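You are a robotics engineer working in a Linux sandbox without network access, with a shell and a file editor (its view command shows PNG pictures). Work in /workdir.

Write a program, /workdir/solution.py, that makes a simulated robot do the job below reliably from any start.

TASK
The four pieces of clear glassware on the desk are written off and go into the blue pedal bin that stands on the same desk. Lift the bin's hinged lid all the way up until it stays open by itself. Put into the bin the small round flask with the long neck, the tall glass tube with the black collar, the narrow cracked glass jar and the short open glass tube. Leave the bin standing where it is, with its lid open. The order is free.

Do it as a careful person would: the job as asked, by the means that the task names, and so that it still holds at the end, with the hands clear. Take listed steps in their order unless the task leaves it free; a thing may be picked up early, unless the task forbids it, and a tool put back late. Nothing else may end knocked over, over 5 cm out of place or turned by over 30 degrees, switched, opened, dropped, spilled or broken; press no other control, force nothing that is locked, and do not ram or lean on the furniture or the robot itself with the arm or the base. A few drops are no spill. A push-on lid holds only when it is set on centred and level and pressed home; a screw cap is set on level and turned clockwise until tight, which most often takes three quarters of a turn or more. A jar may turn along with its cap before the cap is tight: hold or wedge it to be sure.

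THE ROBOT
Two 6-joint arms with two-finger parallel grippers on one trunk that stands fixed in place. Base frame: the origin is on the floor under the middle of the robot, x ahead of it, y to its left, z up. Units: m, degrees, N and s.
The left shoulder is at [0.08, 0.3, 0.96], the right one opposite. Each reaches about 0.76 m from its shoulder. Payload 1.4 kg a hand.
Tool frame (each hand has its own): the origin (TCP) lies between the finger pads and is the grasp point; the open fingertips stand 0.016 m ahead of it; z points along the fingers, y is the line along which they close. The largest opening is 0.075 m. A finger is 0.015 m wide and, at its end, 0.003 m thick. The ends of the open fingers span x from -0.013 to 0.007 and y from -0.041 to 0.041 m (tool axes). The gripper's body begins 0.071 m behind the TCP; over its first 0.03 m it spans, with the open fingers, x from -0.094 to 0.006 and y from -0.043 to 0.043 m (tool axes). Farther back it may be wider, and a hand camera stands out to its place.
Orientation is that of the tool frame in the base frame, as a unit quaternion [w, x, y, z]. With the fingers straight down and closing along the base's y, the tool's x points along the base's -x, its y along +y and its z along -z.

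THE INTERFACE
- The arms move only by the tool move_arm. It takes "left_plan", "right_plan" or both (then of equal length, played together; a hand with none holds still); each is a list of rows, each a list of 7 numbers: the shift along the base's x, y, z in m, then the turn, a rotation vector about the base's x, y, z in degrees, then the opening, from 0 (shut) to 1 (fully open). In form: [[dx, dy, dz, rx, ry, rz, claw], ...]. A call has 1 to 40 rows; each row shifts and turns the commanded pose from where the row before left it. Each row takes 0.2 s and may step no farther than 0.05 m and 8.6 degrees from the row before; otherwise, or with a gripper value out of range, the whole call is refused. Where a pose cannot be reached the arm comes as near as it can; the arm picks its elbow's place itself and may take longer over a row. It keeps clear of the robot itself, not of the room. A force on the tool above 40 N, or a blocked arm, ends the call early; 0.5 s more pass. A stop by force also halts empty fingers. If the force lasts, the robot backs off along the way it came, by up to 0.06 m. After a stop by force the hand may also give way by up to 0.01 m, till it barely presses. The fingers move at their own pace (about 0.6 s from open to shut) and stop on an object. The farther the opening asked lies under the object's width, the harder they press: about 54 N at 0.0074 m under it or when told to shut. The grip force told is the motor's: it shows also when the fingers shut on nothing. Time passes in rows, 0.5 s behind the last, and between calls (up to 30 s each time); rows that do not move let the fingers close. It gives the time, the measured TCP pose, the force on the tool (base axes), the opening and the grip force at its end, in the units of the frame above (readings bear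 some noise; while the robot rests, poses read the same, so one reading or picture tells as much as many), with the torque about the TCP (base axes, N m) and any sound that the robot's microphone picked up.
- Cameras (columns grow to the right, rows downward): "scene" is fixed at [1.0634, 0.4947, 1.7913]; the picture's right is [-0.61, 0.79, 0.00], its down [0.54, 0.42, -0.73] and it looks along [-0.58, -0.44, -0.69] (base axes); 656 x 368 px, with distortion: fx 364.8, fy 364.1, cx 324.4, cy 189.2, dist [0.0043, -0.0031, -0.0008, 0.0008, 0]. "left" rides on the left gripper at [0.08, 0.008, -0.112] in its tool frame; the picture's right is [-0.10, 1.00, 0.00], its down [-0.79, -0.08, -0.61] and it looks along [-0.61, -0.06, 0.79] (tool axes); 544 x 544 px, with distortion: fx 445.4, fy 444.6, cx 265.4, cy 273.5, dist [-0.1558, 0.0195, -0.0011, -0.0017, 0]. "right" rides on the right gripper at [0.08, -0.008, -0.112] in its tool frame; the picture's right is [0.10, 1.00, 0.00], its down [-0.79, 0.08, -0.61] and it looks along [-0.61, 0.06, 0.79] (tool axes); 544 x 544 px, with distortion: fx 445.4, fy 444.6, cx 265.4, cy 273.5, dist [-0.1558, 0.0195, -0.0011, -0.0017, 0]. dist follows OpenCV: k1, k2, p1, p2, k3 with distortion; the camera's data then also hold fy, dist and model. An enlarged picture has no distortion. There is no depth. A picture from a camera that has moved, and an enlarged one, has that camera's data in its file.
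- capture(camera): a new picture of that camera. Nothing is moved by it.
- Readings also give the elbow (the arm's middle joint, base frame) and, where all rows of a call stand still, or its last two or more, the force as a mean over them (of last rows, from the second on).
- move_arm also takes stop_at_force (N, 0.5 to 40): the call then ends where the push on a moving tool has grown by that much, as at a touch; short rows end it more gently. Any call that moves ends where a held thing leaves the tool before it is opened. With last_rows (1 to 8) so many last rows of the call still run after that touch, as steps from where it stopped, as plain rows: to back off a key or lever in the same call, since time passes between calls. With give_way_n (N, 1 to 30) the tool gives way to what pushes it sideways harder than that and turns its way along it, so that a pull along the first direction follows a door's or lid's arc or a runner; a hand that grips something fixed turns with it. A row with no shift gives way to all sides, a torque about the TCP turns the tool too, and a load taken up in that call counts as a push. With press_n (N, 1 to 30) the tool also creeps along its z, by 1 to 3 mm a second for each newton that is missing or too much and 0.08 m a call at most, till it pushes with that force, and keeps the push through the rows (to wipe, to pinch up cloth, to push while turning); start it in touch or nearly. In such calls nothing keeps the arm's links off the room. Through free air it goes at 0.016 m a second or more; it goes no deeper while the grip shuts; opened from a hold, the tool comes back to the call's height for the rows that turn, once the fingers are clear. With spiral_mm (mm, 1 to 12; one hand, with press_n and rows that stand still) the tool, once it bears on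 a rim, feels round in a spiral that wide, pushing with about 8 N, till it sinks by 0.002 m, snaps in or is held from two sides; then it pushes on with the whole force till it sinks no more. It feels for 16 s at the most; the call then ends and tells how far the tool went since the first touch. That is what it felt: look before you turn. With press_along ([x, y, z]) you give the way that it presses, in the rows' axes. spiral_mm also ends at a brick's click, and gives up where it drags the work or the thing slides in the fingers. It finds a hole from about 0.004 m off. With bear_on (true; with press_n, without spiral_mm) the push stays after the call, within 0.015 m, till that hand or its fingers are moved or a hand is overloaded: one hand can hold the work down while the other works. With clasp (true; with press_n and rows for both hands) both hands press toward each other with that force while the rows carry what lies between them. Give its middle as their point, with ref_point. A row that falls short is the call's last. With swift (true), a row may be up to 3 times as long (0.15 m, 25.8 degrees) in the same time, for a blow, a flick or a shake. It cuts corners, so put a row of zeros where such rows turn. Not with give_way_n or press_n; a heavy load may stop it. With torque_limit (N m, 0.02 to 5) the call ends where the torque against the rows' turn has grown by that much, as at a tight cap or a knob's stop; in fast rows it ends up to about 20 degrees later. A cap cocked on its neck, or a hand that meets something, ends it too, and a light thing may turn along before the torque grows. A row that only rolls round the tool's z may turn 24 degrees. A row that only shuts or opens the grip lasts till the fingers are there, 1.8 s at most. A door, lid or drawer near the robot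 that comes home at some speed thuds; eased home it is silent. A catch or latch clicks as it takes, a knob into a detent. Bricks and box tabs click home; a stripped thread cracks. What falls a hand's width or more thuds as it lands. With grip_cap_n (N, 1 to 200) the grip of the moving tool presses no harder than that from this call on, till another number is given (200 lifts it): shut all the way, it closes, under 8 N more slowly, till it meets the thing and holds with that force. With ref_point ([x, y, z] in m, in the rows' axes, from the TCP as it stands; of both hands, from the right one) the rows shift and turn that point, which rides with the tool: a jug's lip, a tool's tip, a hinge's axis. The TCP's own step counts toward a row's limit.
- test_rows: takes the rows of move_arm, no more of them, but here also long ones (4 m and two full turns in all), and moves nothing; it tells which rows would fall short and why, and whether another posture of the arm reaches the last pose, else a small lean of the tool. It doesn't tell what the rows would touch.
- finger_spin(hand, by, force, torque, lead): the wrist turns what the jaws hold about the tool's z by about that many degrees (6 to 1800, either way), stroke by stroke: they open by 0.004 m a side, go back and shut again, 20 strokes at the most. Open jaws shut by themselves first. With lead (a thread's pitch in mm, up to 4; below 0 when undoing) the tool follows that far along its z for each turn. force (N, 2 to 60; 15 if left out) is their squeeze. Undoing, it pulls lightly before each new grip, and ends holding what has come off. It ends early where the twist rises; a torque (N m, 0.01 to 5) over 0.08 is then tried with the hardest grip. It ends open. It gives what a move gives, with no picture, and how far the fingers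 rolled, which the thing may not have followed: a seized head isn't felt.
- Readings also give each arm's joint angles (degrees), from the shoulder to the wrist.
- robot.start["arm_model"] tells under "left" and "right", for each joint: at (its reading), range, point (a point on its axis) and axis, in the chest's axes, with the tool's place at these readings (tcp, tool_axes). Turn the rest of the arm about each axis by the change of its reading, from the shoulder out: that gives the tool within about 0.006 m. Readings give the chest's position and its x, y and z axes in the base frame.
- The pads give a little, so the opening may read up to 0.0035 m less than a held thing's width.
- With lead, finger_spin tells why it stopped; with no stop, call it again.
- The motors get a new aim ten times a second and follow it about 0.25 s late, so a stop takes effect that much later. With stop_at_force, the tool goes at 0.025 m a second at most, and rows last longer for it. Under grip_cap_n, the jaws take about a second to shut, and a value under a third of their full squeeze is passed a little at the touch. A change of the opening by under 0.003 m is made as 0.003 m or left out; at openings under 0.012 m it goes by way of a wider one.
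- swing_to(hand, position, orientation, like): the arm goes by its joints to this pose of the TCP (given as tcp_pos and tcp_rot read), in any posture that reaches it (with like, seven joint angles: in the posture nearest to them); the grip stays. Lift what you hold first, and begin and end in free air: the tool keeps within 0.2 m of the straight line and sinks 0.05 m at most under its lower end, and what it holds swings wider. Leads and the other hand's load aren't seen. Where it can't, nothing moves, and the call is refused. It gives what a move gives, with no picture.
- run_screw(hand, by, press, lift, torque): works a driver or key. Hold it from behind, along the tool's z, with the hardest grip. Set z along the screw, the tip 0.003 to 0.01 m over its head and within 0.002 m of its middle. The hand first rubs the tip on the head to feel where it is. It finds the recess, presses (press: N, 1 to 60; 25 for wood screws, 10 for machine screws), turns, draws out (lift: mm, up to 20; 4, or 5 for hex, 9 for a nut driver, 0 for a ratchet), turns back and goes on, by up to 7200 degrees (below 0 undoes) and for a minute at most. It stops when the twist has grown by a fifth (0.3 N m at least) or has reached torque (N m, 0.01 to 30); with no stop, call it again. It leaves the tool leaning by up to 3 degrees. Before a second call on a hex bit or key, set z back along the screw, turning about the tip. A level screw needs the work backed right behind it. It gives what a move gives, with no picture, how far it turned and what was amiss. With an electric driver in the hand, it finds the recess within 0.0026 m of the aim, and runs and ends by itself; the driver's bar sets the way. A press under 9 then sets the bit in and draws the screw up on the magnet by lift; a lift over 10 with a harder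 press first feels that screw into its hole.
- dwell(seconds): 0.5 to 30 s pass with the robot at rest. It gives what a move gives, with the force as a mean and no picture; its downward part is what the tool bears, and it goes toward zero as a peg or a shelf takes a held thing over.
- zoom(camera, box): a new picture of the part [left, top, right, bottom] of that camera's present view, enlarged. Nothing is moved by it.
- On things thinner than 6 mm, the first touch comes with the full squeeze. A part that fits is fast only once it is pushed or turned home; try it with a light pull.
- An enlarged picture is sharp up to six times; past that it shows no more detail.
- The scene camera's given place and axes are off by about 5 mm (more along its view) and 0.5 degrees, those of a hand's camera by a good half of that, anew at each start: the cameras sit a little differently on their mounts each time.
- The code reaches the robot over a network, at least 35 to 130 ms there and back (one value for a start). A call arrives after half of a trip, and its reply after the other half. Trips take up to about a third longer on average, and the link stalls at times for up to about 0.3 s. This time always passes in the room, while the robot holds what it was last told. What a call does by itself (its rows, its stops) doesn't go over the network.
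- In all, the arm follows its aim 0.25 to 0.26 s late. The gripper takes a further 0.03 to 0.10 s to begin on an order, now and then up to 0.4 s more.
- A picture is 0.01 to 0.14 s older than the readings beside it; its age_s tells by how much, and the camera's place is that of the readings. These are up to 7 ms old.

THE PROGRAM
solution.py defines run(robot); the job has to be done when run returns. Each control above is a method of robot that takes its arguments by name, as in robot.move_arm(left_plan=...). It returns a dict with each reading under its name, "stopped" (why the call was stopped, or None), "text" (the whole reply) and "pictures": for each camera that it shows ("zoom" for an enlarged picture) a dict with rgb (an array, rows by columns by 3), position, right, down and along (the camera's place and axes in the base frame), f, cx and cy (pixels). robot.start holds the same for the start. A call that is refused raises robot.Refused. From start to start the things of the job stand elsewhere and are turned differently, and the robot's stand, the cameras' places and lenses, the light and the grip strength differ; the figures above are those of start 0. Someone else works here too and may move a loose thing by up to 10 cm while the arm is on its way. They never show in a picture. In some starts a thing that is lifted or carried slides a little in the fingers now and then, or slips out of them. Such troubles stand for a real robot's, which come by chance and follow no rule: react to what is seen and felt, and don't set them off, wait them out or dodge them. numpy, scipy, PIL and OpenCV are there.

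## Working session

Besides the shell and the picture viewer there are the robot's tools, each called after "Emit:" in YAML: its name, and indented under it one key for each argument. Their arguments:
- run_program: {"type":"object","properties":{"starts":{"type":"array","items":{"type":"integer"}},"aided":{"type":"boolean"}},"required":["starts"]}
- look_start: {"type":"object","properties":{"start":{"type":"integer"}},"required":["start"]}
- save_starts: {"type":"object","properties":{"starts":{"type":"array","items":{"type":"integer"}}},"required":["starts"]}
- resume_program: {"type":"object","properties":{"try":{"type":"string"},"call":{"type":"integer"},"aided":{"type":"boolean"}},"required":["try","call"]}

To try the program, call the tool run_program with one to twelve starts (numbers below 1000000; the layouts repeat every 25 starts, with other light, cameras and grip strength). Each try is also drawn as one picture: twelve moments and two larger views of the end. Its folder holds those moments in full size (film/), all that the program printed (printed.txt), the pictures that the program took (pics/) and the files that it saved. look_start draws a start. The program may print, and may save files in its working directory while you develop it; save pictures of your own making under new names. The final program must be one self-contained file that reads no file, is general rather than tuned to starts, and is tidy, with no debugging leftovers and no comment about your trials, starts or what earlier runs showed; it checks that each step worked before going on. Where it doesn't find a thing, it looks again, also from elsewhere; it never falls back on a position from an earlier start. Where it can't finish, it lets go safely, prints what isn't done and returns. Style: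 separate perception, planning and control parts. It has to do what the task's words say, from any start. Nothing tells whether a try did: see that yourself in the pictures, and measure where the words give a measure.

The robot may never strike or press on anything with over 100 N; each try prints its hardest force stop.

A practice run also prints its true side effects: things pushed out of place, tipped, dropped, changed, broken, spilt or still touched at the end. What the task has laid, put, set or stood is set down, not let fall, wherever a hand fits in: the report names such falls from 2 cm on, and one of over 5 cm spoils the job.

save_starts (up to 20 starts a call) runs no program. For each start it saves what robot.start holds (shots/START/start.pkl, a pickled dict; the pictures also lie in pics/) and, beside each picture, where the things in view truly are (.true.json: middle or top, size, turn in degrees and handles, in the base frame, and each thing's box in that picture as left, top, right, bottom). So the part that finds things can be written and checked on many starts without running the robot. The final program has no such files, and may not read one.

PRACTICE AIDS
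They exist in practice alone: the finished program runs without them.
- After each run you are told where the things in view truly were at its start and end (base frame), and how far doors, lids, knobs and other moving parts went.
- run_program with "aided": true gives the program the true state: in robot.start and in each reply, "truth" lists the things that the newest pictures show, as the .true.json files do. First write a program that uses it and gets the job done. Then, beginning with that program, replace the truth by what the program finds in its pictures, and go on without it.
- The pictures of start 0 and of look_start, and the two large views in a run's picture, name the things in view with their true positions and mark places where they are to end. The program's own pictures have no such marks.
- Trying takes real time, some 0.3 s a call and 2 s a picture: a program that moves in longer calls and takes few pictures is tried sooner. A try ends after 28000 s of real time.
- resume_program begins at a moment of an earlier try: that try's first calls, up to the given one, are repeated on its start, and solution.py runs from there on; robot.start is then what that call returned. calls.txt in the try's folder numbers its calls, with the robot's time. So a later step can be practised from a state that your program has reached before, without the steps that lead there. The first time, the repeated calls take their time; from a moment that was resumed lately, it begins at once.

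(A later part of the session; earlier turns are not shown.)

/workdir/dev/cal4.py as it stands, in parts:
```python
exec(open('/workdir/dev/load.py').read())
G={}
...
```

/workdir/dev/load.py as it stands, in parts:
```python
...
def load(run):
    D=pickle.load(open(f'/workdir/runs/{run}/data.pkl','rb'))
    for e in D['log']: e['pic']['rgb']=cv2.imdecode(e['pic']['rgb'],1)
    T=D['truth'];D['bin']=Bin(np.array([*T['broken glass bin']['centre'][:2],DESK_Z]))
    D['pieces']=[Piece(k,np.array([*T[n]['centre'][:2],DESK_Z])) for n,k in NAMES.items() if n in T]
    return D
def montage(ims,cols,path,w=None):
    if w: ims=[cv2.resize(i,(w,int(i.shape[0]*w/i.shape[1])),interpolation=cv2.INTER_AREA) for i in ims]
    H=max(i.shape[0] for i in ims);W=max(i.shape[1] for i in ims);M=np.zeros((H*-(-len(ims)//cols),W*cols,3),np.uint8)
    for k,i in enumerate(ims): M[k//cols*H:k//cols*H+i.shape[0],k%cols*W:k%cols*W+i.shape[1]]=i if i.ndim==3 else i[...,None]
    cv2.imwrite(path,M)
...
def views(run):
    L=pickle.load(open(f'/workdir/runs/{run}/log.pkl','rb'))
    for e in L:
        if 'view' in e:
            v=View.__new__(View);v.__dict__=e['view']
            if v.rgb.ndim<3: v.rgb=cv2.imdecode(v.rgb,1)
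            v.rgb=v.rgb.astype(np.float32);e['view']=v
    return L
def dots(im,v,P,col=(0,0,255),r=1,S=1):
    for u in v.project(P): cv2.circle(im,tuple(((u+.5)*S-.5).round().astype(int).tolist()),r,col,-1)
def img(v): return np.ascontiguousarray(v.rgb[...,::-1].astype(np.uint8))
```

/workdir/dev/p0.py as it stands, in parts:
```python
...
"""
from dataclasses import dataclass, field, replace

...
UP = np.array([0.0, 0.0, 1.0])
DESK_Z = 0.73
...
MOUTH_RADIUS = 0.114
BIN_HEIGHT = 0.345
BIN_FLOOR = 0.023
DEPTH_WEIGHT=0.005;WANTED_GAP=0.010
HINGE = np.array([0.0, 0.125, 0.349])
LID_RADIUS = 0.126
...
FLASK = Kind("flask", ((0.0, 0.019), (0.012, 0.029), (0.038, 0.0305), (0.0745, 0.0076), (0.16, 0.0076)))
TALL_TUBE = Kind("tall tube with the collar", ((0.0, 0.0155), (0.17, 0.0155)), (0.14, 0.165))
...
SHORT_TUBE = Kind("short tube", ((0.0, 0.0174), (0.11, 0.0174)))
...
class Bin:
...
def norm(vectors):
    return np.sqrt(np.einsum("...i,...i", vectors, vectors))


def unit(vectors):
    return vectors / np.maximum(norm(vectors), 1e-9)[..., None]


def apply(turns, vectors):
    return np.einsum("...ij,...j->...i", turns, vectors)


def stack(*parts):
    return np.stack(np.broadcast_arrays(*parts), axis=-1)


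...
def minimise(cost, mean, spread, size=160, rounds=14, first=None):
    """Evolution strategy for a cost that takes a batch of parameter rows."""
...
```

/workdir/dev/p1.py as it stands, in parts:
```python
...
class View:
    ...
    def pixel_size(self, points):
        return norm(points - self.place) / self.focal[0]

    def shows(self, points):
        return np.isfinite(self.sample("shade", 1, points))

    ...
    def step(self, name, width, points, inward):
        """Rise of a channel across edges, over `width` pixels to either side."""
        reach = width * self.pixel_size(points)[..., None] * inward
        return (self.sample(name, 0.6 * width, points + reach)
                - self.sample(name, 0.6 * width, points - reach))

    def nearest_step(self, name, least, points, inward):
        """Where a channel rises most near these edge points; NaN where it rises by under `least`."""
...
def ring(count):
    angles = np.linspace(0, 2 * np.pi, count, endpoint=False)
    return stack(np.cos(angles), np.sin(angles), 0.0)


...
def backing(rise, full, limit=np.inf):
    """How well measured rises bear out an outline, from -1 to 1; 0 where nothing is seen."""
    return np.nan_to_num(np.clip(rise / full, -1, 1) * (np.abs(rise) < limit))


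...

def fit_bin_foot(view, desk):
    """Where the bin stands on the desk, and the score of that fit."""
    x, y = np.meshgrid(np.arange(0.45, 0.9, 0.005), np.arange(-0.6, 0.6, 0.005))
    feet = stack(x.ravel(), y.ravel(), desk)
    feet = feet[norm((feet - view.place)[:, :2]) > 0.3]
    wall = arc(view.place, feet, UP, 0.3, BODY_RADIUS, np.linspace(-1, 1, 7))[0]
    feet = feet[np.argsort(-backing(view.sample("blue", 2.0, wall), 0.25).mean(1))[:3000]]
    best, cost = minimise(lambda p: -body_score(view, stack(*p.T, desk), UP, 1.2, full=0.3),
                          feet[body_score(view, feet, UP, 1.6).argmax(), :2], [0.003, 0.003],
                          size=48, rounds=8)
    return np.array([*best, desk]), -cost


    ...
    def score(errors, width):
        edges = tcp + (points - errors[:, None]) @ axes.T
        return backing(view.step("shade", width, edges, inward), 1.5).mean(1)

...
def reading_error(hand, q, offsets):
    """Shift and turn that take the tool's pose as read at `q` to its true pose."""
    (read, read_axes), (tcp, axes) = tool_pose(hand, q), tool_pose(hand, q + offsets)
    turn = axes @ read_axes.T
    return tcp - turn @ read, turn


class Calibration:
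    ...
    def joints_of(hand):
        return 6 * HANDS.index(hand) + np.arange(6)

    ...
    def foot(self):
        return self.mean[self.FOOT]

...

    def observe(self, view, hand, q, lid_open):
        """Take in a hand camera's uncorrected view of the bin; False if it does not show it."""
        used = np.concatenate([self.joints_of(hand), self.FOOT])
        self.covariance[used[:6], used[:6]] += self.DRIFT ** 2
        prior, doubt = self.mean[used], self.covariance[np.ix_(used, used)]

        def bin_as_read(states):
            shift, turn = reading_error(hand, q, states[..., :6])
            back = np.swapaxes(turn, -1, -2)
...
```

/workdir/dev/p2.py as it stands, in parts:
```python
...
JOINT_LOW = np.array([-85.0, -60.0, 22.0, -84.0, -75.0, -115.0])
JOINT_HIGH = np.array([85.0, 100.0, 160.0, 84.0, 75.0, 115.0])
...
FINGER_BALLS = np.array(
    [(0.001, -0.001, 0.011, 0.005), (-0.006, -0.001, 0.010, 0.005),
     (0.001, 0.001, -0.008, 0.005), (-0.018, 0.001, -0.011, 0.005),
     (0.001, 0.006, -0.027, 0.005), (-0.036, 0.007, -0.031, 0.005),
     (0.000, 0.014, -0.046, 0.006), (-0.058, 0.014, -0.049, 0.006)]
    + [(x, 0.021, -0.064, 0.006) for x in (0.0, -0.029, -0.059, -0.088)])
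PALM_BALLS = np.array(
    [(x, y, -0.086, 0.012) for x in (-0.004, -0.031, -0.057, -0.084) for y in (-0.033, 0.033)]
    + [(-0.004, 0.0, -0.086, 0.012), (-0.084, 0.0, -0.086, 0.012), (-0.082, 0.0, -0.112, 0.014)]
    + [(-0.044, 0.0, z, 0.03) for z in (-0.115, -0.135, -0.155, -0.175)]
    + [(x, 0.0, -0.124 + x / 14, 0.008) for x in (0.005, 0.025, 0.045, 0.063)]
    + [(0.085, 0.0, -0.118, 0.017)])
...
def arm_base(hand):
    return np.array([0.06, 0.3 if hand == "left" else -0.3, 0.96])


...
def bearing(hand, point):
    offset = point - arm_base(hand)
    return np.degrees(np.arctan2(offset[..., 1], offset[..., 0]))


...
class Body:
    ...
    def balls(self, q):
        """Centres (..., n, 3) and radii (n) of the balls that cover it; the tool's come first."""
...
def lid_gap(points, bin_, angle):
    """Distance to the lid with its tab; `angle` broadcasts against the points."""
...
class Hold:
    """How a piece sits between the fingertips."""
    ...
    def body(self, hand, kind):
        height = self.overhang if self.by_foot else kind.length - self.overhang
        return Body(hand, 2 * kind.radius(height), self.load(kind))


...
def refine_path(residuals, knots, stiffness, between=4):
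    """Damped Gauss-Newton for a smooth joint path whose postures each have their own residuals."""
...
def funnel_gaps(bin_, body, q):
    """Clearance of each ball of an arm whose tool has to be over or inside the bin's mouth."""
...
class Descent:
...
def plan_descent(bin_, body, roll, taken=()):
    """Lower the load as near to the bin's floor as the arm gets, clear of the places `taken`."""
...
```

```bash
cd /workdir; sed -n 330,600p dev/p2.py; cat dev/x.py dev/load.py
```

```text
    slide = np.interp(angles, [25, 85], [0.0, 1.0])
    contact = stack(slide * shapes[:, 9:10], -(along + slide * (shapes[:, 10:11] - along)), -0.008)
    return bin_.to_base(lid_to_bin(contact, angles)) - axes @ FINGERTIP, axes


def ready_poses(shapes, bin_, away):
    """Below the tab and `away` from the bin's wall."""
    tcp, axes = stroke_poses(shapes, bin_, np.zeros(1))
    return tcp[:, 0] + bin_.to_base(np.array([0.0, -away, -0.025])) - bin_.foot, axes[:, 0]


def plan_lid_stroke(world, hand):
    bin_, body = world.bin, Body(hand, 0.0)
    angles = np.array([0, 0, 0, 12, 25, 40, 55, 70, 82, LID_STOP + 2.0])
    wish = np.array([35, -5, 90, 35, -15, 45, 45, -20, 0, -0.01, 0.235])
    tolerance = np.array([20, 12, 15, 25, 20, 30, 25, 20, 30, 0.04, 0.04])

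    def measures(shapes):
        tcp, axes = stroke_poses(shapes, bin_, angles)
        tcp[:, 0], tcp[:, 1] = (ready_poses(shapes, bin_, away)[0] for away in (0.06, 0.0))
        q = joints_for(hand, tcp, axes)
        centres, radii = body.balls(q)
        lid = lid_gap(centres, bin_, angles[:, None]) - radii
        rest = np.minimum(world.things_gap(centres), world.desk_gap(centres)) - radii
        gaps = np.minimum(lid, rest)
        fingers = gaps[..., TIP_BALLS:2 * len(FINGER_BALLS)].min((1, 2))
        palm = np.minimum(gaps[..., 2 * len(FINGER_BALLS):].min(2),
                          self_gap(body, q, centres, radii)).min(1)
        return q, fingers, palm

    def cost(shapes):
        q, fingers, palm = measures(shapes)
        on_lid = LID_RADIUS - np.hypot(shapes[:, 9], shapes[:, 10] - LID_RADIUS)
        return (2 * lack(fingers, 0.012) + lack(palm, 0.04) + 4 * lack(on_lid, 0.018)
                + overreach(q, 10).max(1) ** 2 / 10 + np.square((shapes - wish) / tolerance).sum(1))

    best, value = minimise(cost, wish, tolerance, size=120, rounds=25, first=600)
    q, fingers, palm = measures(best[None])
    if overreach(q).max() > 0 or fingers[0] < -0.007 or palm[0] < 0.015:
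        return None
    return LidStroke(hand, best, value)


# ----------------------------------------------------------------------------
# Planning: grasps, the way down into the bin, and the routes that join them
# ----------------------------------------------------------------------------

PAD = np.array([-0.002, 0.0, 0.007])        # middle of the fingertips' pads
STAND_OFF = 0.06
LIFT = 0.035
SLANTS = (-15.0, 0.0, 15.0, 30.0, 45.0, 60.0)


@dataclass(frozen=True)
class Hold:
    """How a piece sits between the fingertips."""
    slant: float            # of its free end from the fingers' direction, towards the camera
    overhang: float = 0.007     # of its held end beyond the pads' middle
    by_foot: bool = False

    def load(self, kind):
        free = turn_about(1, self.slant)[:, 2]
        end = PAD - self.overhang * free
        return Piece(kind, end, free) if self.by_foot else Piece(kind, end + kind.length * free, -free)

    def body(self, hand, kind):
        height = self.overhang if self.by_foot else kind.length - self.overhang
        return Body(hand, 2 * kind.radius(height), self.load(kind))


def frame_round(axis):
    """Axes whose z is `axis`."""
    across = unit(np.cross([0.3, 0.9, 0.3], axis))
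    return np.stack([across, np.cross(axis, across), axis], -1)


def grasp_pose(load, middle, axis, spin):
    """Tool poses, spun about a piece with this middle and axis, that hold it as `load`."""
    axes = frame_round(axis) @ turn_about(2, spin) @ frame_round(load.axis).T
    return middle - axes @ load.middle, axes


def held(piece, tcp, axes):
    """The piece in the frame of a tool at this pose."""
    return piece.moved(-axes.T @ tcp, axes.T)


@dataclass(frozen=True, eq=False)
class Grasp:
    hand: str
    hold: Hold
    axes: np.ndarray
    cost: float

    def pose(self, piece, back=0.0):
        """The tool's pose for the piece as last seen, drawn `back` along the fingers."""
        load = self.hold.load(piece.kind)
        axes = Rotation.from_rotvec(np.cross(self.axes @ load.axis, piece.axis)).as_matrix() @ self.axes
        return piece.middle - axes @ load.middle - back * axes[:, 2], axes


def plan_grasp(world, hand, piece, hold):
    """The best way to take a piece off the desk in this hold; None if there is none."""
    others, body = world.without(piece.kind), Body(hand)
    tcp, axes = grasp_pose(hold.load(piece.kind), piece.middle, piece.axis, np.arange(0, 360, 4))
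    way = [tcp - share * STAND_OFF * axes[..., 2] for share in (0.0, 0.5, 1.0)] + [tcp + LIFT * UP]
    q = joints_for(hand, np.stack(way, 1), axes[:, None])
    reached = overreach(q, 3).max(1) == 0
    if not reached.any():
        return None
    q, axes = q[reached], axes[reached]
    centres, radii = body.balls(q)
    desk = others.desk_gap(centres) - radii + 0.005
    desk[..., :2 * len(FINGER_BALLS)] += 0.02
    rest = np.minimum(others.things_gap(centres), lid_gap(centres, world.bin, world.bin.lid)) - radii
    own = (piece_gap(centres, piece) - radii)[..., 2 * len(FINGER_BALLS):]
    gaps = np.minimum(np.minimum(desk, rest).min((1, 2)), own.min((1, 2)) + 0.015)
    costs = lack(gaps, 0.04) + overreach(q, 14).max(1) ** 2 / 40 + np.square(q[:, 0, 4:] / 70).sum(1)
    best = costs.argmin()
    return Grasp(hand, hold, axes[best], costs[best]) if gaps[best] > 0.012 else None


def plan_spot(world, hand, piece, hold):
    """A free place on the desk, nearer than the piece, from which it can be taken in this hold."""
    foot = world.bin.foot
    side = np.sign(piece.foot[1] - foot[1])
    near_edge = min([foot[0] - BIN_RADIUS] + [p.middle[0] for p in world.pieces]) + 0.025
    others, found = world.without(piece.kind), []
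    for x in near_edge + np.arange(0.0, 0.1, 0.025):
        for y in foot[1] + side * np.arange(0.2, 0.4, 0.025):
            spot = Piece(piece.kind, np.array([x, y, world.desk]))
            room = others.things_gap(spot.middle)
            grasp = plan_grasp(others, hand, spot, hold) if room > 0.06 else None
            if grasp:
                found.append((grasp.cost + lack(room, 0.1) / 4, spot))
    return [spot for _, spot in sorted(found, key=lambda pair: pair[0])]


def refine_path(residuals, knots, stiffness, between=4):
    """Damped Gauss-Newton for a smooth joint path whose postures each have their own residuals."""
    count = len(knots)
    marks = np.linspace(0, count - 1, between * (count - 1) + 1)
    blend = np.maximum(1 - np.abs(marks[:, None] - np.arange(count)), 0)
    steps = np.kron(np.diff(np.eye(count), axis=0), np.diag(stiffness))
    smooth = steps.T @ steps

    def total(knots):
        return np.square(residuals(blend @ knots)).sum() + knots.ravel() @ smooth @ knots.ravel()

    damping, cost = 0.05, total(knots)
    for _ in range(60):
        values = residuals(blend @ knots + np.vstack([np.zeros(6), 0.01 * np.eye(6)])[:, None])
        slopes = np.einsum("mk,imr->kimr", blend, (values[1:] - values[0]) / 0.01).reshape(knots.size, -1)
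        normal, gradient = smooth + slopes @ slopes.T, slopes @ values[0].ravel() + smooth @ knots.ravel()
        for _ in range(8):
            trial = knots - np.linalg.solve(normal + damping * np.eye(knots.size), gradient).reshape(-1, 6)
            if (value := total(trial)) < cost:
                break
            damping *= 4
        else:
            break
        knots, cost, gain, damping = trial, value, cost - value, damping / 3
        if gain < 1e-4 * cost:
            break
    return blend @ knots


def funnel_gaps(bin_, body, q):
    """Clearance of each ball of an arm whose tool has to be over or inside the bin's mouth."""
    centres, radii = body.balls(q)
    local = bin_.to_local(centres)
    out = np.hypot(local[..., 0], local[..., 1])
    beside = np.where(np.arange(len(radii)) < len(body.tool_balls()), -1.0, out - BIN_RADIUS)
    wall = corner_gap(np.maximum(beside, MOUTH_RADIUS - out), local[..., 2] - BIN_HEIGHT)
    return np.minimum(wall, lid_gap(centres, bin_, bin_.lid)) - radii


def lowest_point(body, q):
    """The middle of the load's lower end, and the height of its lowest point."""
    tcp, axes = tool_pose(body.hand, q)
    middle, axis, kind = tcp + axes @ body.load.middle, axes @ body.load.axis, body.load.kind
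    end = middle - np.sign(axis[..., 2:]) * axis * kind.length / 2
    return end, end[..., 2] - kind.radius(0.0) * np.hypot(axis[..., 0], axis[..., 1])


@dataclass(frozen=True, eq=False)
class Descent:
    path: np.ndarray        # from over the mouth to the place of release
    shortfall: float        # of the load from the bin's floor
    gap: float

    @property
    def cost(self):
        return 250 * self.shortfall + lack(self.shortfall, 0.0) + 10 * lack(self.gap, 0.006)


def plan_descent(bin_, body, roll, taken=()):
    """Lower the load as near to the bin's floor as the arm gets, clear of the places `taken`."""
    floor = bin_.foot[2] + BIN_FLOOR

    def residuals(q):
        end, level = lowest_point(body, q)
        ends = np.zeros(level.shape + (2 + len(taken),))
        ends[..., 0, 0] = (level[..., 0] - bin_.foot[2] - BIN_HEIGHT - 0.03) / 0.003
        ends[..., -1, 1] = (level[..., -1] - floor + 0.002) / DEPTH_WEIGHT
        for i, place in enumerate(taken):
            ends[..., -6:, 2 + i] = np.maximum(0.06 - norm((end[..., -6:, :] - place)[..., :2]), 0) / 0.03
        squeeze = np.logaddexp(0, (WANTED_GAP - funnel_gaps(bin_, body, q)) / 0.004)
        limits = np.maximum(JOINT_LOW + 1.5 - q, 0) + np.maximum(q - JOINT_HIGH + 1.5, 0)
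        return np.concatenate([squeeze, ends, limits], -1)

    t = np.linspace(0, 1, 12)
    knots = stack(bearing(body.hand, bin_.foot), 5 + 58 * t ** 0.7, 55 - 20 * t, 0.0, 0.0, roll)
    knots[:, 3] = 125 + 35 * t - knots[:, 1] - knots[:, 2]
    path = refine_path(residuals, knots, np.array([0.4, 0.22, 0.16, 0.2, 0.2, 0.12]))
    dense = np.linspace(path[:-1], path[1:], 3)
    return Descent(path, max(lowest_point(body, path[-1])[1] - floor, 0.0),
                   funnel_gaps(bin_, body, dense).min())


@dataclass(frozen=True, eq=False)
class Meeting:
    """Where one hand offers a piece, and how the other takes it."""
    offer: np.ndarray       # the giving arm's posture
    grasp: Grasp


def plan_meeting(world, giver, hold):
    """Pass the giver's load to the other hand, low over the desk if that can be; or None."""
    taker, kind = Body(other_hand(giver.hand)), giver.load.kind
    load, room = hold.load(kind), replace(world, idle_arm=())
    opened = Body(giver.hand, giver.opening + 0.03)

    def measures(p):
        tcp, axes = tool_pose(giver.hand, p[:, :6])
        middle = tcp + axes @ giver.load.middle
        goal, turn = grasp_pose(load, middle, axes @ giver.load.axis, p[:, 6])
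        giving = joints_for(giver.hand, np.stack([tcp, tcp - STAND_OFF * axes[..., 2]]), axes)
        taking = joints_for(taker.hand, np.stack([goal, goal - STAND_OFF * turn[..., 2]]), turn)
        centres, radii = taker.balls(taking[0])
        apart = np.minimum.reduce([(rod_gap(centres, start[:, None], end[:, None], radius) - radii).min(1)
                                   for start, end, radius in arm_rods(opened, giving[0])])
        free = np.minimum(clearance(room, giver, giving[0]), clearance(room, taker, taking).min(0))
        twist = np.hypot(np.cross(giver.load.middle, axes[:, 2])[:, 1], np.cross(load.middle, turn[:, 2])[:, 1])
        return np.concatenate([giving, taking]), apart, free, middle, twist, turn

    def cost(p):
        q, apart, free, middle, twist, _ = measures(p)
        return (overreach(q, 12).sum(0) ** 2 / 60 + 2 * lack(apart, 0.025) + lack(free, 0.05)
                + 0.03 * lack(middle[:, 0], world.bin.foot[0] - 0.1) + 8 * (middle[:, 2] - world.desk)
                + np.square(twist / 0.05))

    found, inward = [], -np.sign(arm_base(giver.hand)[1])
    for roll in (-90.0, 0.0, 90.0):
        mean = [30 * inward, 25.0, 100.0, 10.0, 0.0, roll, 0.0]
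        best, value = minimise(cost, mean, [20, 25, 25, 40, 35, 40, 120], size=150, rounds=25, first=2000)
        q, apart, free, *_, turn = measures(best[None])
        if overreach(q, 3).max() == 0 and apart[0] > 0.005 and free[0] > 0.03:
            found.append(Meeting(q[0, 0], Grasp(taker.hand, hold, turn[0], value)))
    return min(found, key=lambda meeting: meeting.grasp.cost, default=None)

import pickle,atexit
np.set_printoptions(precision=3,suppress=True,linewidth=170)
NAMES={'volumetric flask':FLASK,'viscometer tube':TALL_TUBE,'cracked jar':JAR,'corrosion tube':SHORT_TUBE}
LOG=[];atexit.register(lambda:pickle.dump(LOG,open('log.pkl','wb')))
def truth(robot):
    return {t['name']:t for t in robot.capture(camera='scene')['truth']}
def keep(tag,v,**kw): LOG.append(dict(tag=tag,view={**v.__dict__,'channels':{},'rgb':v.rgb.astype(np.uint8)},**kw))
def run(robot):
    S=pickle.load(open('/workdir/shots/3/start.pkl','rb'));rs=robot.start;robot.start=S;eyes=Eyes(robot);robot.start=rs
    arms={h:Arm(robot,h,eyes.calibration) for h in HANDS};eyes.watch_bin();print(eyes.bin,eyes.mounts)
    T=truth(robot);pieces={k:Piece(k,np.array([*T[n]['centre'][:2],DESK_Z])) for n,k in NAMES.items()};print(T['broken glass bin']['centre'])
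    def world(h): o=arms[other_hand(h)];return World(eyes.bin,tuple(pieces.values()),arm_rods(o.body,o.joints))
    arms['right'].travel(world('right'),PARKED)
    h='left';arm=arms[h];arm.set_opening(.075)
    for dy,dip,roll,z in((0,10,0,.3),(25,35,70,.33),(-20,45,-70,.33),(0,70,0,.345),(0,80,90,.345)):
        t=eyes.bin.foot+z*UP
        try: arm.travel(world(h),plan_view(world(h),arm.body,t,.36 if dip<60 else .25,bearing(h,t)+dy,dip,roll))
        except Failed as e: print(e);continue
        v=eyes.sight_bin(arm) if dip<60 else eyes.hand_view(arm);print(v is not None,eyes.calibration.dbg[:3],eyes.calibration.offsets(h),eyes.bin.foot);keep('bin',v or eyes.hand_view(arm),foot=eyes.bin.foot)
    def probe(path,tag,body,stride=2):
        b0=np.array(truth(robot)['broken glass bin']['centre'])
        for i in range(0,len(path)-1,stride):
            arm.follow(path[i+1:i+1+stride],TOUCH_STEP,True);g=funnel_gaps(eyes.bin,body,arm.joints);goal=path[min(i+stride,len(path)-1)]
            if g.min()<0.02 or i>len(path)-8:
                b=np.array(truth(robot)['broken glass bin']['centre']);k=np.argsort(g)[:3]
                print(tag,i,'err',((arm.pose[0]-tool_pose(h,goal)[0])*1000).round(),'lead',((arm.command[0]-read_pose(arm.reading,h)[0])*1000).round(),'z %.3f'%arm.pose[0][2],'gap',k,(g[k]*1000).round(),'bin',((b-b0)*1000).round()[:2],arm.reading[h+'_force'])
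                if norm(b-b0)>0.004 or norm(arm.command[0]-read_pose(arm.reading,h)[0])>0.03: break
        keep(tag,eyes.hand_view(arm),foot=eyes.bin.foot);arm.follow(path[:i+1][::-1],NEAR_STEP);eyes.watch_bin()
    global WANTED_GAP,DEPTH_WEIGHT
    arm.set_opening(.035)
    for sl,roll,wg in((0,110,0.0),(60,50,0.0),(0,110,-0.008),(60,50,-0.008)):
        WANTED_GAP=wg;body=Hold(sl).body(h,SHORT_TUBE);body=replace(body,load=body.load.moved(body.load.axis*0.02));d=plan_descent(eyes.bin,body,roll);print('plan',sl,roll,d.shortfall,d.gap,d.path[-1])
        arm.travel(world(h),d.path[0]);keep('entry',eyes.hand_view(arm),foot=eyes.bin.foot);probe(d.path,f'{sl}',Body(h,.035))
    arm.travel(world(h),PARKED)
import pickle,glob,sys,time,json
exec(open('/workdir/dev/p0.py').read()+open('/workdir/dev/p1.py').read()+open('/workdir/dev/p1b.py').read()+open('/workdir/dev/p2.py').read())
np.set_printoptions(precision=3,suppress=True,linewidth=170)
NAMES={'volumetric flask':FLASK,'viscometer tube':TALL_TUBE,'cracked jar':JAR,'corrosion tube':SHORT_TUBE}
def load(run):
    D=pickle.load(open(f'/workdir/runs/{run}/data.pkl','rb'))
    for e in D['log']: e['pic']['rgb']=cv2.imdecode(e['pic']['rgb'],1)
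    T=D['truth'];D['bin']=Bin(np.array([*T['broken glass bin']['centre'][:2],DESK_Z]))
    D['pieces']=[Piece(k,np.array([*T[n]['centre'][:2],DESK_Z])) for n,k in NAMES.items() if n in T]
    return D
def montage(ims,cols,path,w=None):
    if w: ims=[cv2.resize(i,(w,int(i.shape[0]*w/i.shape[1])),interpolation=cv2.INTER_AREA) for i in ims]
    H=max(i.shape[0] for i in ims);W=max(i.shape[1] for i in ims);M=np.zeros((H*-(-len(ims)//cols),W*cols,3),np.uint8)
    for k,i in enumerate(ims): M[k//cols*H:k//cols*H+i.shape[0],k%cols*W:k%cols*W+i.shape[1]]=i if i.ndim==3 else i[...,None]
    cv2.imwrite(path,M)
def bgr(e): return np.ascontiguousarray(e['pic']['rgb'][...,::-1])
def pose_of(r,h):
    w,x,y,z=r[h+'_tcp_rot'];return np.array(r[h+'_tcp_pos']),Rotation.from_quat([x,y,z,w]).as_matrix()
def hand_view(e,opening=None):
    v=View(e['pic']);h=e['cam'];tcp,R=pose_of(e['reading'],h);balls=Body(h,e['reading'][h+'_opening']).tool_balls()[:2*len(FINGER_BALLS)]
    for k in(0,1): v.hide(tcp+balls[k::2,:3]@R.T,balls[k::2,3])
    return v,joints_for(h,tcp,R)
def mounts(s):
    S=pickle.load(open(f'/workdir/shots/{s}/start.pkl','rb'));return {h:mount_error(View(S['pictures'][h]),*pose_of(S,h),S[h+'_opening']) for h in HANDS}
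def hand_view(e,M):
    v=View(e['pic']);h=e['cam'];tcp,R=pose_of(e['reading'],h);v.move(R@M[h]);balls=Body(h,e['reading'][h+'_opening']).tool_balls()[:2*len(FINGER_BALLS)]
    for k in(0,1): v.hide(tcp+balls[k::2,:3]@R.T,balls[k::2,3])
    v.hidden[410:]=1
    return v,joints_for(h,tcp,R)
def calibrated(s):
    D=load(f'015_start{s}');c=Calibration();c.place_bin(D['bin'].foot,.0003);M=mounts(s)
    for e in D['log']:
        if e['tag']=='bin':
            v,q=hand_view(e,M);c.observe(v,e['cam'],q,False)
    for e in D['log']:
        if e['cam'] in HANDS:
            v,q=hand_view(e,M);v.move(*reading_error(e['cam'],q,c.offsets(e['cam'])));e['view']=v
    return D
def layout(s):
    t=json.load(open(f'/workdir/shots/{s}/pics/000_scene.true.json'))['things']
    b=[x for x in t if x['name']=='broken glass bin'][0]
    return Bin(np.array([*b['centre'][:2],DESK_Z])),tuple(Piece(NAMES[x['name']],np.array([*x['centre'][:2],DESK_Z])) for x in t if x['name'] in NAMES)
def world_of(b,ps,h): return World(b,ps,arm_rods(Body(other_hand(h)),PARKED))
def views(run):
    L=pickle.load(open(f'/workdir/runs/{run}/log.pkl','rb'))
    for e in L:
        if 'view' in e:
            v=View.__new__(View);v.__dict__=e['view']
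            if v.rgb.ndim<3: v.rgb=cv2.imdecode(v.rgb,1)
            v.rgb=v.rgb.astype(np.float32);e['view']=v
    return L
def dots(im,v,P,col=(0,0,255),r=1,S=1):
    for u in v.project(P): cv2.circle(im,tuple(((u+.5)*S-.5).round().astype(int).tolist()),r,col,-1)
def img(v): return np.ascontiguousarray(v.rgb[...,::-1].astype(np.uint8))
```

```bash
cd /workdir; python3 - <<'E'
s=open('dev/p1.py').read()
a=s.index('    def observe(self, view, hand, q, lid_open):')
s=s[:a]+'''    def observe(self, view, hand, q, edge):
        """Take in a hand camera's uncorrected view of an edge of the bin; False if it does not show."""
        used = np.concatenate([self.joints_of(hand), self.FOOT])
        self.covariance[used[:6], used[:6]] += self.DRIFT ** 2
        prior, doubt = self.mean[used], self.covariance[np.ix_(used, used)]

        def bin_as_read(states):
            shift, turn = reading_error(hand, q, states[..., :6])
            back = np.swapaxes(turn, -1, -2)
            return apply(back, states[..., 6:] - shift), back[..., 2]

        root = np.linalg.cholesky(doubt + np.diag(np.square([0.3] * 6 + [0.003] * 3)))
        best, spread = np.zeros(9), 1.0
        for width in (7.0, 3.0):
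            best, _ = minimise(lambda z: 0.006 * np.square(z).sum(1)
                               - edge.score(view, *bin_as_read(prior + z @ root.T), width),
                               best, np.full(9, spread), size=90, rounds=12, first=600)
            spread = 0.25
        state, nudges = prior + root @ best, np.diag(0.01 * np.sqrt(np.diag(doubt)))
        for _ in range(3):
            points, inward = edge.outline(view.place, *bin_as_read(np.vstack([state, state + nudges])))
            seen = view.nearest_step(edge.channel, edge.least_rise, points[0], inward[0])
            misses = np.einsum("...i,...i", seen - points, inward) / view.pixel_size(points)
            found = np.abs(misses[0]) < 4
            slopes = ((misses[0] - misses[1:]) / np.diag(nudges)[:, None]).T[found]
            noise = np.diag(9 + 9 * misses[0, found] ** 2)
            gain = self.covariance[:, used] @ slopes.T @ np.linalg.inv(slopes @ doubt @ slopes.T + noise)
            mean = self.mean + gain @ (misses[0, found] + slopes @ (state - prior))
            state = mean[used]
        self.dbg = int(found.sum()), int((np.abs(misses[0]) < 2).sum()), int(view.shows(points[0]).sum())
        if (np.abs(misses[0]) < 2).sum() < max(15, 0.5 * view.shows(points[0]).sum()):
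            return False
        self.mean, self.covariance = mean, self.covariance - gain @ slopes @ self.covariance[used]
        return True
'''
s=s.replace('''def fit_bin_foot(view, desk):''','''def mouth_outline(eye, foot, axis):
    """The inner edge of the open bin's rim as seen from above, with directions into the dark."""
    spokes = unit(np.cross(axis[..., None, :], ring(90)))
    points = (foot + BIN_HEIGHT * axis)[..., None, :] + MOUTH_RADIUS * spokes
    return points, unit(np.cross(np.cross(axis[..., None, :], spokes), points - eye))


def mouth_score(view, foot, axis, width):
    return backing(view.step("shade", width, *mouth_outline(view.place, foot, axis)), 0.6).mean(-1)


Edge = namedtuple("Edge", "outline score channel least_rise")
BODY_EDGE = Edge(body_outline, body_score, "blue", 0.05)
MOUTH_EDGE = Edge(mouth_outline, mouth_score, "shade", 0.25)


def fit_bin_foot(view, desk):''')
open('dev/p1.py','w').write(s)
s=open('dev/p0.py').read()
s=s.replace('from dataclasses','from collections import namedtuple\nfrom dataclasses')
open('dev/p0.py','w').write(s)
E
sed -i 's/c.observe(v,e\[.cam.\],q,False)/c.observe(v,e["cam"],q,BODY_EDGE)/' dev/load.py
cat > dev/t.py <<'E'
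exec(open('/workdir/dev/load.py').read())
L=views('016_start3');ims=[]
for e in L:
    v=e['view'];im=img(v);P,I=mouth_outline(v.place,e['foot'],UP);dots(im,v,P);cv2.putText(im,e['tag'],(5,30),0,1,(0,255,255),2);ims.append(im)
montage(ims,5,'/workdir/m.png',300)
E
python3 dev/t.py; cat runs/016_start3/printed.txt | head -12
```

```text
Bin(foot=array([0.574, 0.013, 0.73 ]), heading=np.float64(0.6034443072801083), lid=94.0) {'left': array([ 0.001, -0.003, -0.002]), 'right': array([-0.001,  0.001,  0.001])}
[0.591, 0.002, 0.902]
True (np.int64(35), np.int64(35), np.int64(43)) [ 0.249  0.107  0.422  2.631 -0.84   0.448] [0.581 0.002 0.73 ]
True (np.int64(27), np.int64(27), np.int64(33)) [ 0.06   0.224  0.415  2.596 -1.507  0.297] [0.584 0.005 0.73 ]
True (np.int64(34), np.int64(34), np.int64(45)) [-0.097  0.12   0.377  3.064 -1.361  0.247] [0.582 0.006 0.73 ]
True (np.int64(34), np.int64(34), np.int64(45)) [-0.097  0.12   0.377  3.064 -1.361  0.247] [0.582 0.006 0.73 ]
True (np.int64(34), np.int64(34), np.int64(45)) [-0.097  0.12   0.377  3.064 -1.361  0.247] [0.582 0.006 0.73 ]
plan 0 110 0.022192337675168816 -0.007977754873643016 [-30.631  66.599  29.424  69.887   7.396 113.504]
0 0 err [ 0.  3. -3.] lead [-1. -2. -1.] z 1.199 gap [43 17 42] [ 6. 10. 13.] bin [0. 0.] [3.2, -0.9, 2.8]
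0 2 err [ 3. -1. -5.] lead [-4. -0.  4.] z 1.214 gap [43 17 42] [ 8. 18. 21.] bin [0. 0.] [5.1, -3.0, 5.0]
0 4 err [-2.  1.  7.] lead [-2. -1. -3.] z 1.232 gap [43 17 24] [19. 24. 28.] bin [0. 0.] [4.6, -1.2, 3.1]
0 6 err [-3.  2.  2.] lead [ 1. -3. -5.] z 1.232 gap [43 42 17] [17. 31. 32.] bin [0. 0.] [-3.3, 3.0, -4.6]
```

View /workdir/m.png

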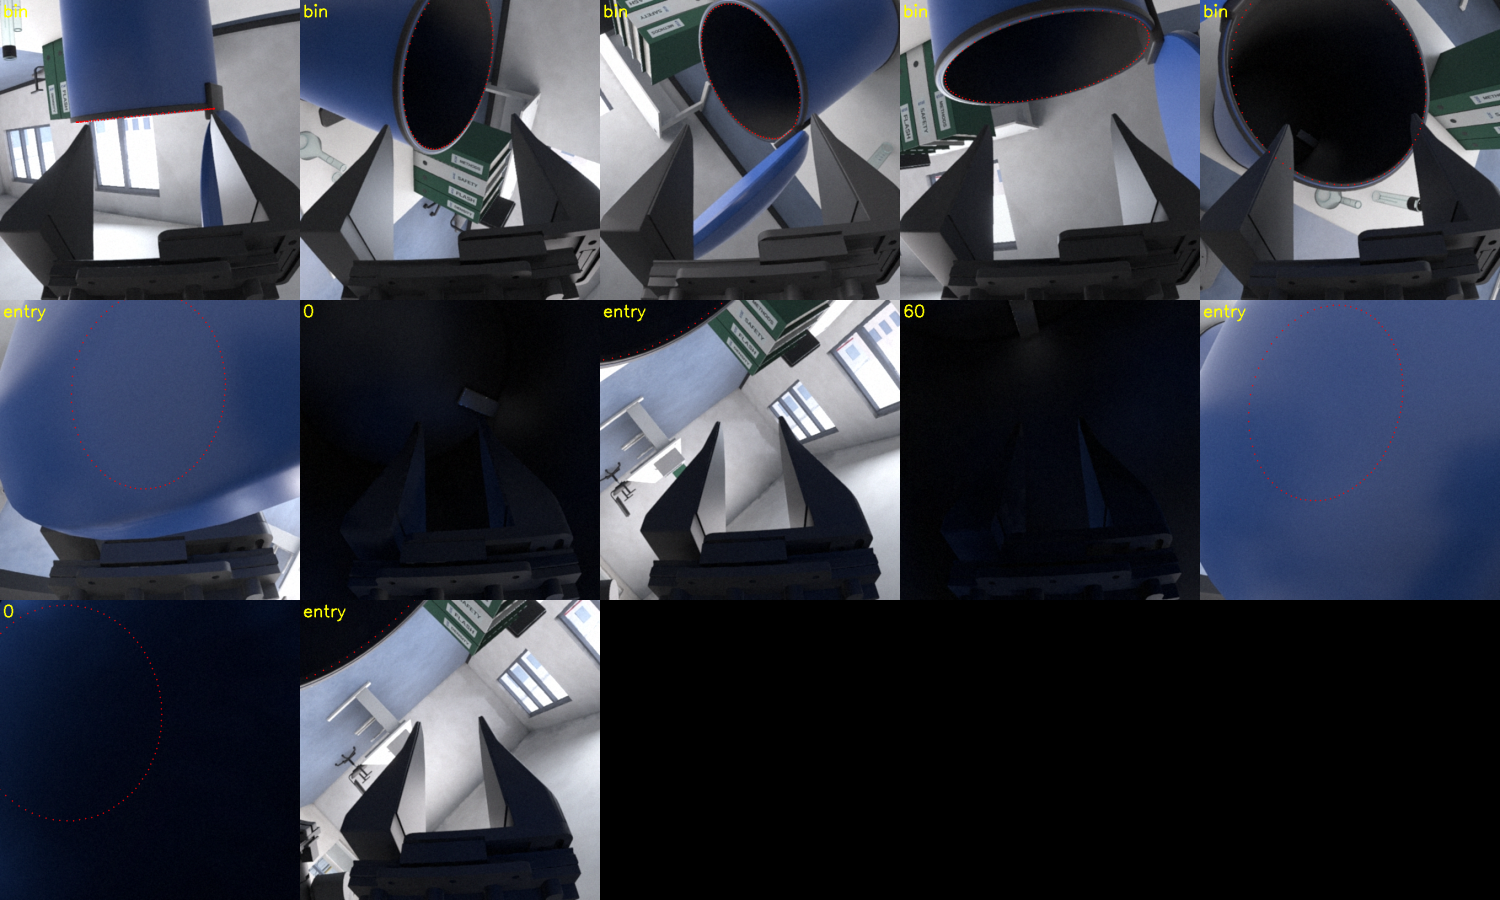

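```bash
cd /workdir; python3 - <<'E'
s=open('dev/p0.py').read()
s=s.replace('DEPTH_WEIGHT=0.005;WANTED_GAP=0.010\n','')
open('dev/p0.py','w').write(s)
s=open('dev/p2.py').read()
s=s.replace('''    return np.minimum(wall, lid_gap(centres, bin_, bin_.lid)) - radii


def lowest_point''','''    return np.minimum(wall, lid_gap(centres, bin_, bin_.lid) - 0.012) - radii


def lowest_point''')
a=s.index('def plan_descent(');b=s.index('@dataclass(frozen=True, eq=False)\nclass Meeting')
s=s[:a]+'''def plan_descent(bin_, body, roll, taken=()):
    """Lower the load as near to the bin's floor as the arm gets, clear of the places `taken`."""
    floor, top = bin_.foot[2] + BIN_FLOOR, bin_.foot[2] + BIN_HEIGHT + 0.035

    def residuals(q, bottom):
        end, level = lowest_point(body, q)
        ends = np.zeros(level.shape + (1 + len(taken),))
        ends[..., 0] = (level - np.interp(np.linspace(0, 1, level.shape[-1]) ** 0.7, [0, 1], [top, bottom])) / 0.025
        ends[..., 0, 0] = (level[..., 0] - top) / 0.003
        ends[..., -1, 0] = (level[..., -1] - floor) / DEPTH_WEIGHT
        for i, place in enumerate(taken):
            ends[..., -6:, 1 + i] = np.maximum(0.06 - norm((end[..., -6:, :] - place)[..., :2]), 0) / 0.03
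        squeeze = np.logaddexp(0, (WANTED_GAP - funnel_gaps(bin_, body, q)) / 0.004)
        limits = np.maximum(JOINT_LOW + 1.5 - q, 0) + np.maximum(q - JOINT_HIGH + 1.5, 0)
        return np.concatenate([squeeze, ends, limits], -1)

    t = np.linspace(0, 1, 12)
    knots = stack(bearing(body.hand, bin_.foot), 5 + 58 * t ** 0.7, 55 - 20 * t, 0.0, 0.0, roll)
    knots[:, 3] = 125 + 35 * t - knots[:, 1] - knots[:, 2]
    bottom = floor + 0.02
    for _ in range(2):
        path = refine_path(lambda q: residuals(q, bottom), knots, np.array([0.4, 0.22, 0.16, 0.2, 0.2, 0.12]))
        knots, bottom = path[::4], lowest_point(body, path[-1])[1]
    dense = np.linspace(path[:-1], path[1:], 3)
    return Descent(path, max(bottom - floor, 0.0), funnel_gaps(bin_, body, dense).min())


'''+s[b:]
s=s.replace("SLANTS = (","DEPTH_WEIGHT, WANTED_GAP = 0.005, 0.010\nSLANTS = (")
open('dev/p2.py','w').write(s)
E
cat > dev/t.py <<'E'
exec(open('/workdir/dev/load.py').read())
for h,bx,by in (('left',.59,.05),('left',.59,0),('right',.59,0),('left',.64,.05),('right',.59,.05),('right',.64,.05)):
    b=Bin(np.array([bx,by,DESK_Z]),0,94.);print(h,bx,by,'d %.3f'%norm((b.foot-arm_base(h))[:2]))
    for k in ((SHORT_TUBE,FLASK) if h=='left' or by==0 else (FLASK,TALL_TUBE)):
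        o=[];t0=time.time()
        for sl,r in ((-15,-110),(0,-110),(15,-100),(30,-80),(45,-55),(60,-45),(75,-20)):
            d=plan_descent(b,Hold(sl).body(h,k),r);o.append('%d: %d/%d (%d)'%(sl,d.shortfall*1e3,d.gap*1e3,d.path[-1,5]))
        print('  ',k.name[:5],' | '.join(o),'%.1fs'%((time.time()-t0)/7))
E
python3 dev/t.py
```

```text
left 0.59 0.05 d 0.586
   short -15: 21/1 (-113) | 0: 20/2 (-113) | 15: 20/3 (-113) | 30: 23/3 (-113) | 45: 25/0 (-63) | 60: 28/0 (-59) | 75: 35/0 (-57) 0.2s
   flask -15: 0/0 (-113) | 0: 0/0 (-113) | 15: 0/0 (-113) | 30: 0/-11 (-69) | 45: 1/-6 (-44) | 60: 2/0 (-46) | 75: 7/8 (-46) 0.2s
left 0.59 0 d 0.609
   short -15: 34/-8 (-113) | 0: 33/-5 (-113) | 15: 34/-4 (-113) | 30: 37/-4 (-107) | 45: 37/-8 (-58) | 60: 38/-5 (-52) | 75: 45/-2 (-50) 0.1s
   flask -15: 1/-12 (-114) | 0: 0/-15 (-113) | 15: 1/-11 (-113) | 30: 2/-18 (-61) | 45: 7/-16 (-49) | 60: 8/-3 (-44) | 75: 14/1 (-42) 0.2s
right 0.59 0 d 0.609
   short -15: 32/0 (-113) | 0: 31/0 (-113) | 15: 33/0 (-113) | 30: 36/0 (-108) | 45: 37/-1 (-50) | 60: 39/0 (-46) | 75: 45/0 (-45) 0.3s
   flask -15: 7/0 (-113) | 0: 4/0 (-113) | 15: 3/-13 (-113) | 30: 3/-10 (-51) | 45: 7/5 (-40) | 60: 8/8 (-41) | 75: 14/6 (-43) 0.3s
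left 0.64 0.05 d 0.632
   short -15: 51/-14 (-113) | 0: 50/-14 (-113) | 15: 52/-13 (-112) | 30: 49/-10 (-62) | 45: 49/-11 (-50) | 60: 49/-10 (-46) | 75: 59/-7 (-35) 0.2s
   flask -15: 27/-10 (-114) | 0: 26/-15 (-114) | 15: 20/-24 (-101) | 30: 15/-32 (-48) | 45: 16/-19 (-37) | 60: 21/-19 (-34) | 75: 28/-12 (-30) 0.2s
right 0.59 0.05 d 0.635
   flask -15: 30/-12 (-114) | 0: 29/-17 (-114) | 15: 15/-25 (-90) | 30: 19/-19 (-49) | 45: 23/-5 (-38) | 60: 27/-3 (-31) | 75: 31/-4 (-29) 0.2s
   tall  -15: 27/-11 (-114) | 0: 26/-16 (-114) | 15: 14/-25 (-95) | 30: 14/-17 (-40) | 45: 107/-21 (-10) | 60: 20/-3 (-34) | 75: 27/-2 (-26) 0.2s
right 0.64 0.05 d 0.677
   flask -15: 88/-26 (-114) | 0: 108/-20 (-98) | 15: 135/-21 (-51) | 30: 131/-18 (-42) | 45: 131/-21 (-33) | 60: 137/-26 (-34) | 75: 147/-34 (-38) 0.2s
   tall  -15: 147/-22 (-110) | 0: 105/-19 (-97) | 15: 118/-21 (-77) | 30: 124/-21 (-22) | 45: 123/-22 (-17) | 60: 128/-28 (-17) | 75: 143/-32 (-26) 0.2s
```

```bash
cd /workdir; cat > dev/t.py <<'E'
exec(open('/workdir/dev/load.py').read())
for h,bx,by,k,sl,r in (('left',.59,0,SHORT_TUBE,0,-110),('left',.59,0,SHORT_TUBE,0,110),('left',.59,0,SHORT_TUBE,60,45),('left',.64,.05,SHORT_TUBE,0,-110),('left',.64,.05,SHORT_TUBE,60,-45),('left',.64,.05,SHORT_TUBE,60,45),('left',.64,.05,FLASK,60,-45),('left',.64,.05,FLASK,60,45),('right',.59,.05,FLASK,60,-45),('right',.64,.05,FLASK,60,-45)):
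    b=Bin(np.array([bx,by,DESK_Z]),0,94.);B=Hold(sl).body(h,k);d=plan_descent(b,B,r);print(h,bx,by,k.name,sl,r,'short %d'%(d.shortfall*1e3),d.path[-1].round())
    g=funnel_gaps(b,B,d.path);c,rad=B.balls(d.path);lid=lid_gap(c,b,94.)-rad-.012
    print('   ',' '.join('%d%s:%d'%(g[i].argmin(),'L' if abs(lid[i].min()-g[i].min())<1e-9 else '',g[i].min()*1e3) for i in range(0,45,3)))
    print('   ',((lowest_point(B,d.path)[1][::3]-.753)*1e3).round().astype(int))
print(len(FINGER_BALLS)*2,len(PALM_BALLS))
E
python3 dev/t.py
```

```text
left 0.59 0 short tube 0 -110 short 33 [ -29.   68.   23.   66.  -15. -114.]
    34L:23 44:20 44:20 44:20 44:20 31:16 31:13 31:15 31:15 43:14 43:12 43:10 62L:6 43:0 43:3
    [357 310 277 251 226 206 184 163 147 139 135 138 149  91  53]
left 0.59 0 short tube 0 110 short 31 [-31.  68.  23.  66.   9. 114.]
    43L:17 44:17 44:20 43L:20 15:17 15:12 15:12 23:10 30:4 43L:10 43:11 43:9 38:7 38:8 55:3
    [357 310 276 251 230 222 225 224 205 141 118 109  86  89  60]
left 0.59 0 short tube 60 45 short 39 [-30.  68.  25.  51.  23.  40.]
    43L:21 44:20 44:20 43:18 43:16 43:17 43:18 43:18 43:18 23:13 23:14 23:14 23:14 23:13 43:7
    [357 311 278 253 229 208 188 169 152 134 115  98  81  89  64]
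left 0.64 0.05 short tube 0 -110 short 50 [ -22.   69.   23.   58.  -10. -114.]
    34L:23 34L:25 34L:28 44:26 22:18 31:16 31:10 31:12 31:12 31:11 36:11 36:9 36:8 44:8 38:-3
    [357 312 281 257 234 217 194 173 163 156 152 148 142 158 106]
left 0.64 0.05 short tube 60 -45 short 49 [-23.  69.  23.  46. -27. -47.]
    31L:19 44:19 44:20 44:21 43:20 43:15 43:12 43:11 43:10 25:9 43:8 43:7 43:8 43:2 43:-2
    [357 312 281 256 232 224 218 215 213 211 209 208 209 219 130]
left 0.64 0.05 short tube 60 45 short 54 [-24.  69.  23.  44.  23.  36.]
    43L:22 44:22 44:20 43:16 43:15 43:16 43:16 43:17 43:17 43:16 43:16 43:15 55:10 23:14 55:5
    [357 313 282 258 235 214 195 177 159 143 129 116 106 124  91]
left 0.64 0.05 flask 60 -45 short 21 [-23.  68.  23.  42. -25. -35.]
    22L:24 31L:19 31L:19 31L:20 31L:20 31L:19 43:15 43:11 43:10 43:9 43:7 43:9 31L:11 43:-9 31L:7
    [357 308 273 247 222 199 186 179 175 174 170 176 207 158  79]
left 0.64 0.05 flask 60 45 short 24 [-24.  67.  23.  41.  24.  32.]
    43L:21 44:20 44:21 44:21 44:21 43:13 43:10 43:12 43:12 43:12 43:13 43:13 43:13 43:14 55:8
    [357 308 274 248 223 203 180 157 139 120 103  85  67  72  48]
right 0.59 0.05 flask 60 -45 short 27 [ 34.  67.  23.  40. -24. -32.]
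    45L:41 44:20 44:21 44:21 44:21 43:14 43:10 43:11 43:11 43:12 43:12 43:13 43:13 43:13 55:8
    [357 309 275 249 224 205 182 159 141 122 105  88  70  77  53]
right 0.64 0.05 flask 60 -45 short 137 [ 33.  53.  23.  58. -13. -35.]
    44:46 44:28 44:25 44:26 44:28 44:29 44:30 45:29 45:28 43:23 43:18 43:14 43:10 45:18 43:6
    [357 325 303 286 269 255 241 228 215 203 195 190 184 217 182]
24 20
```

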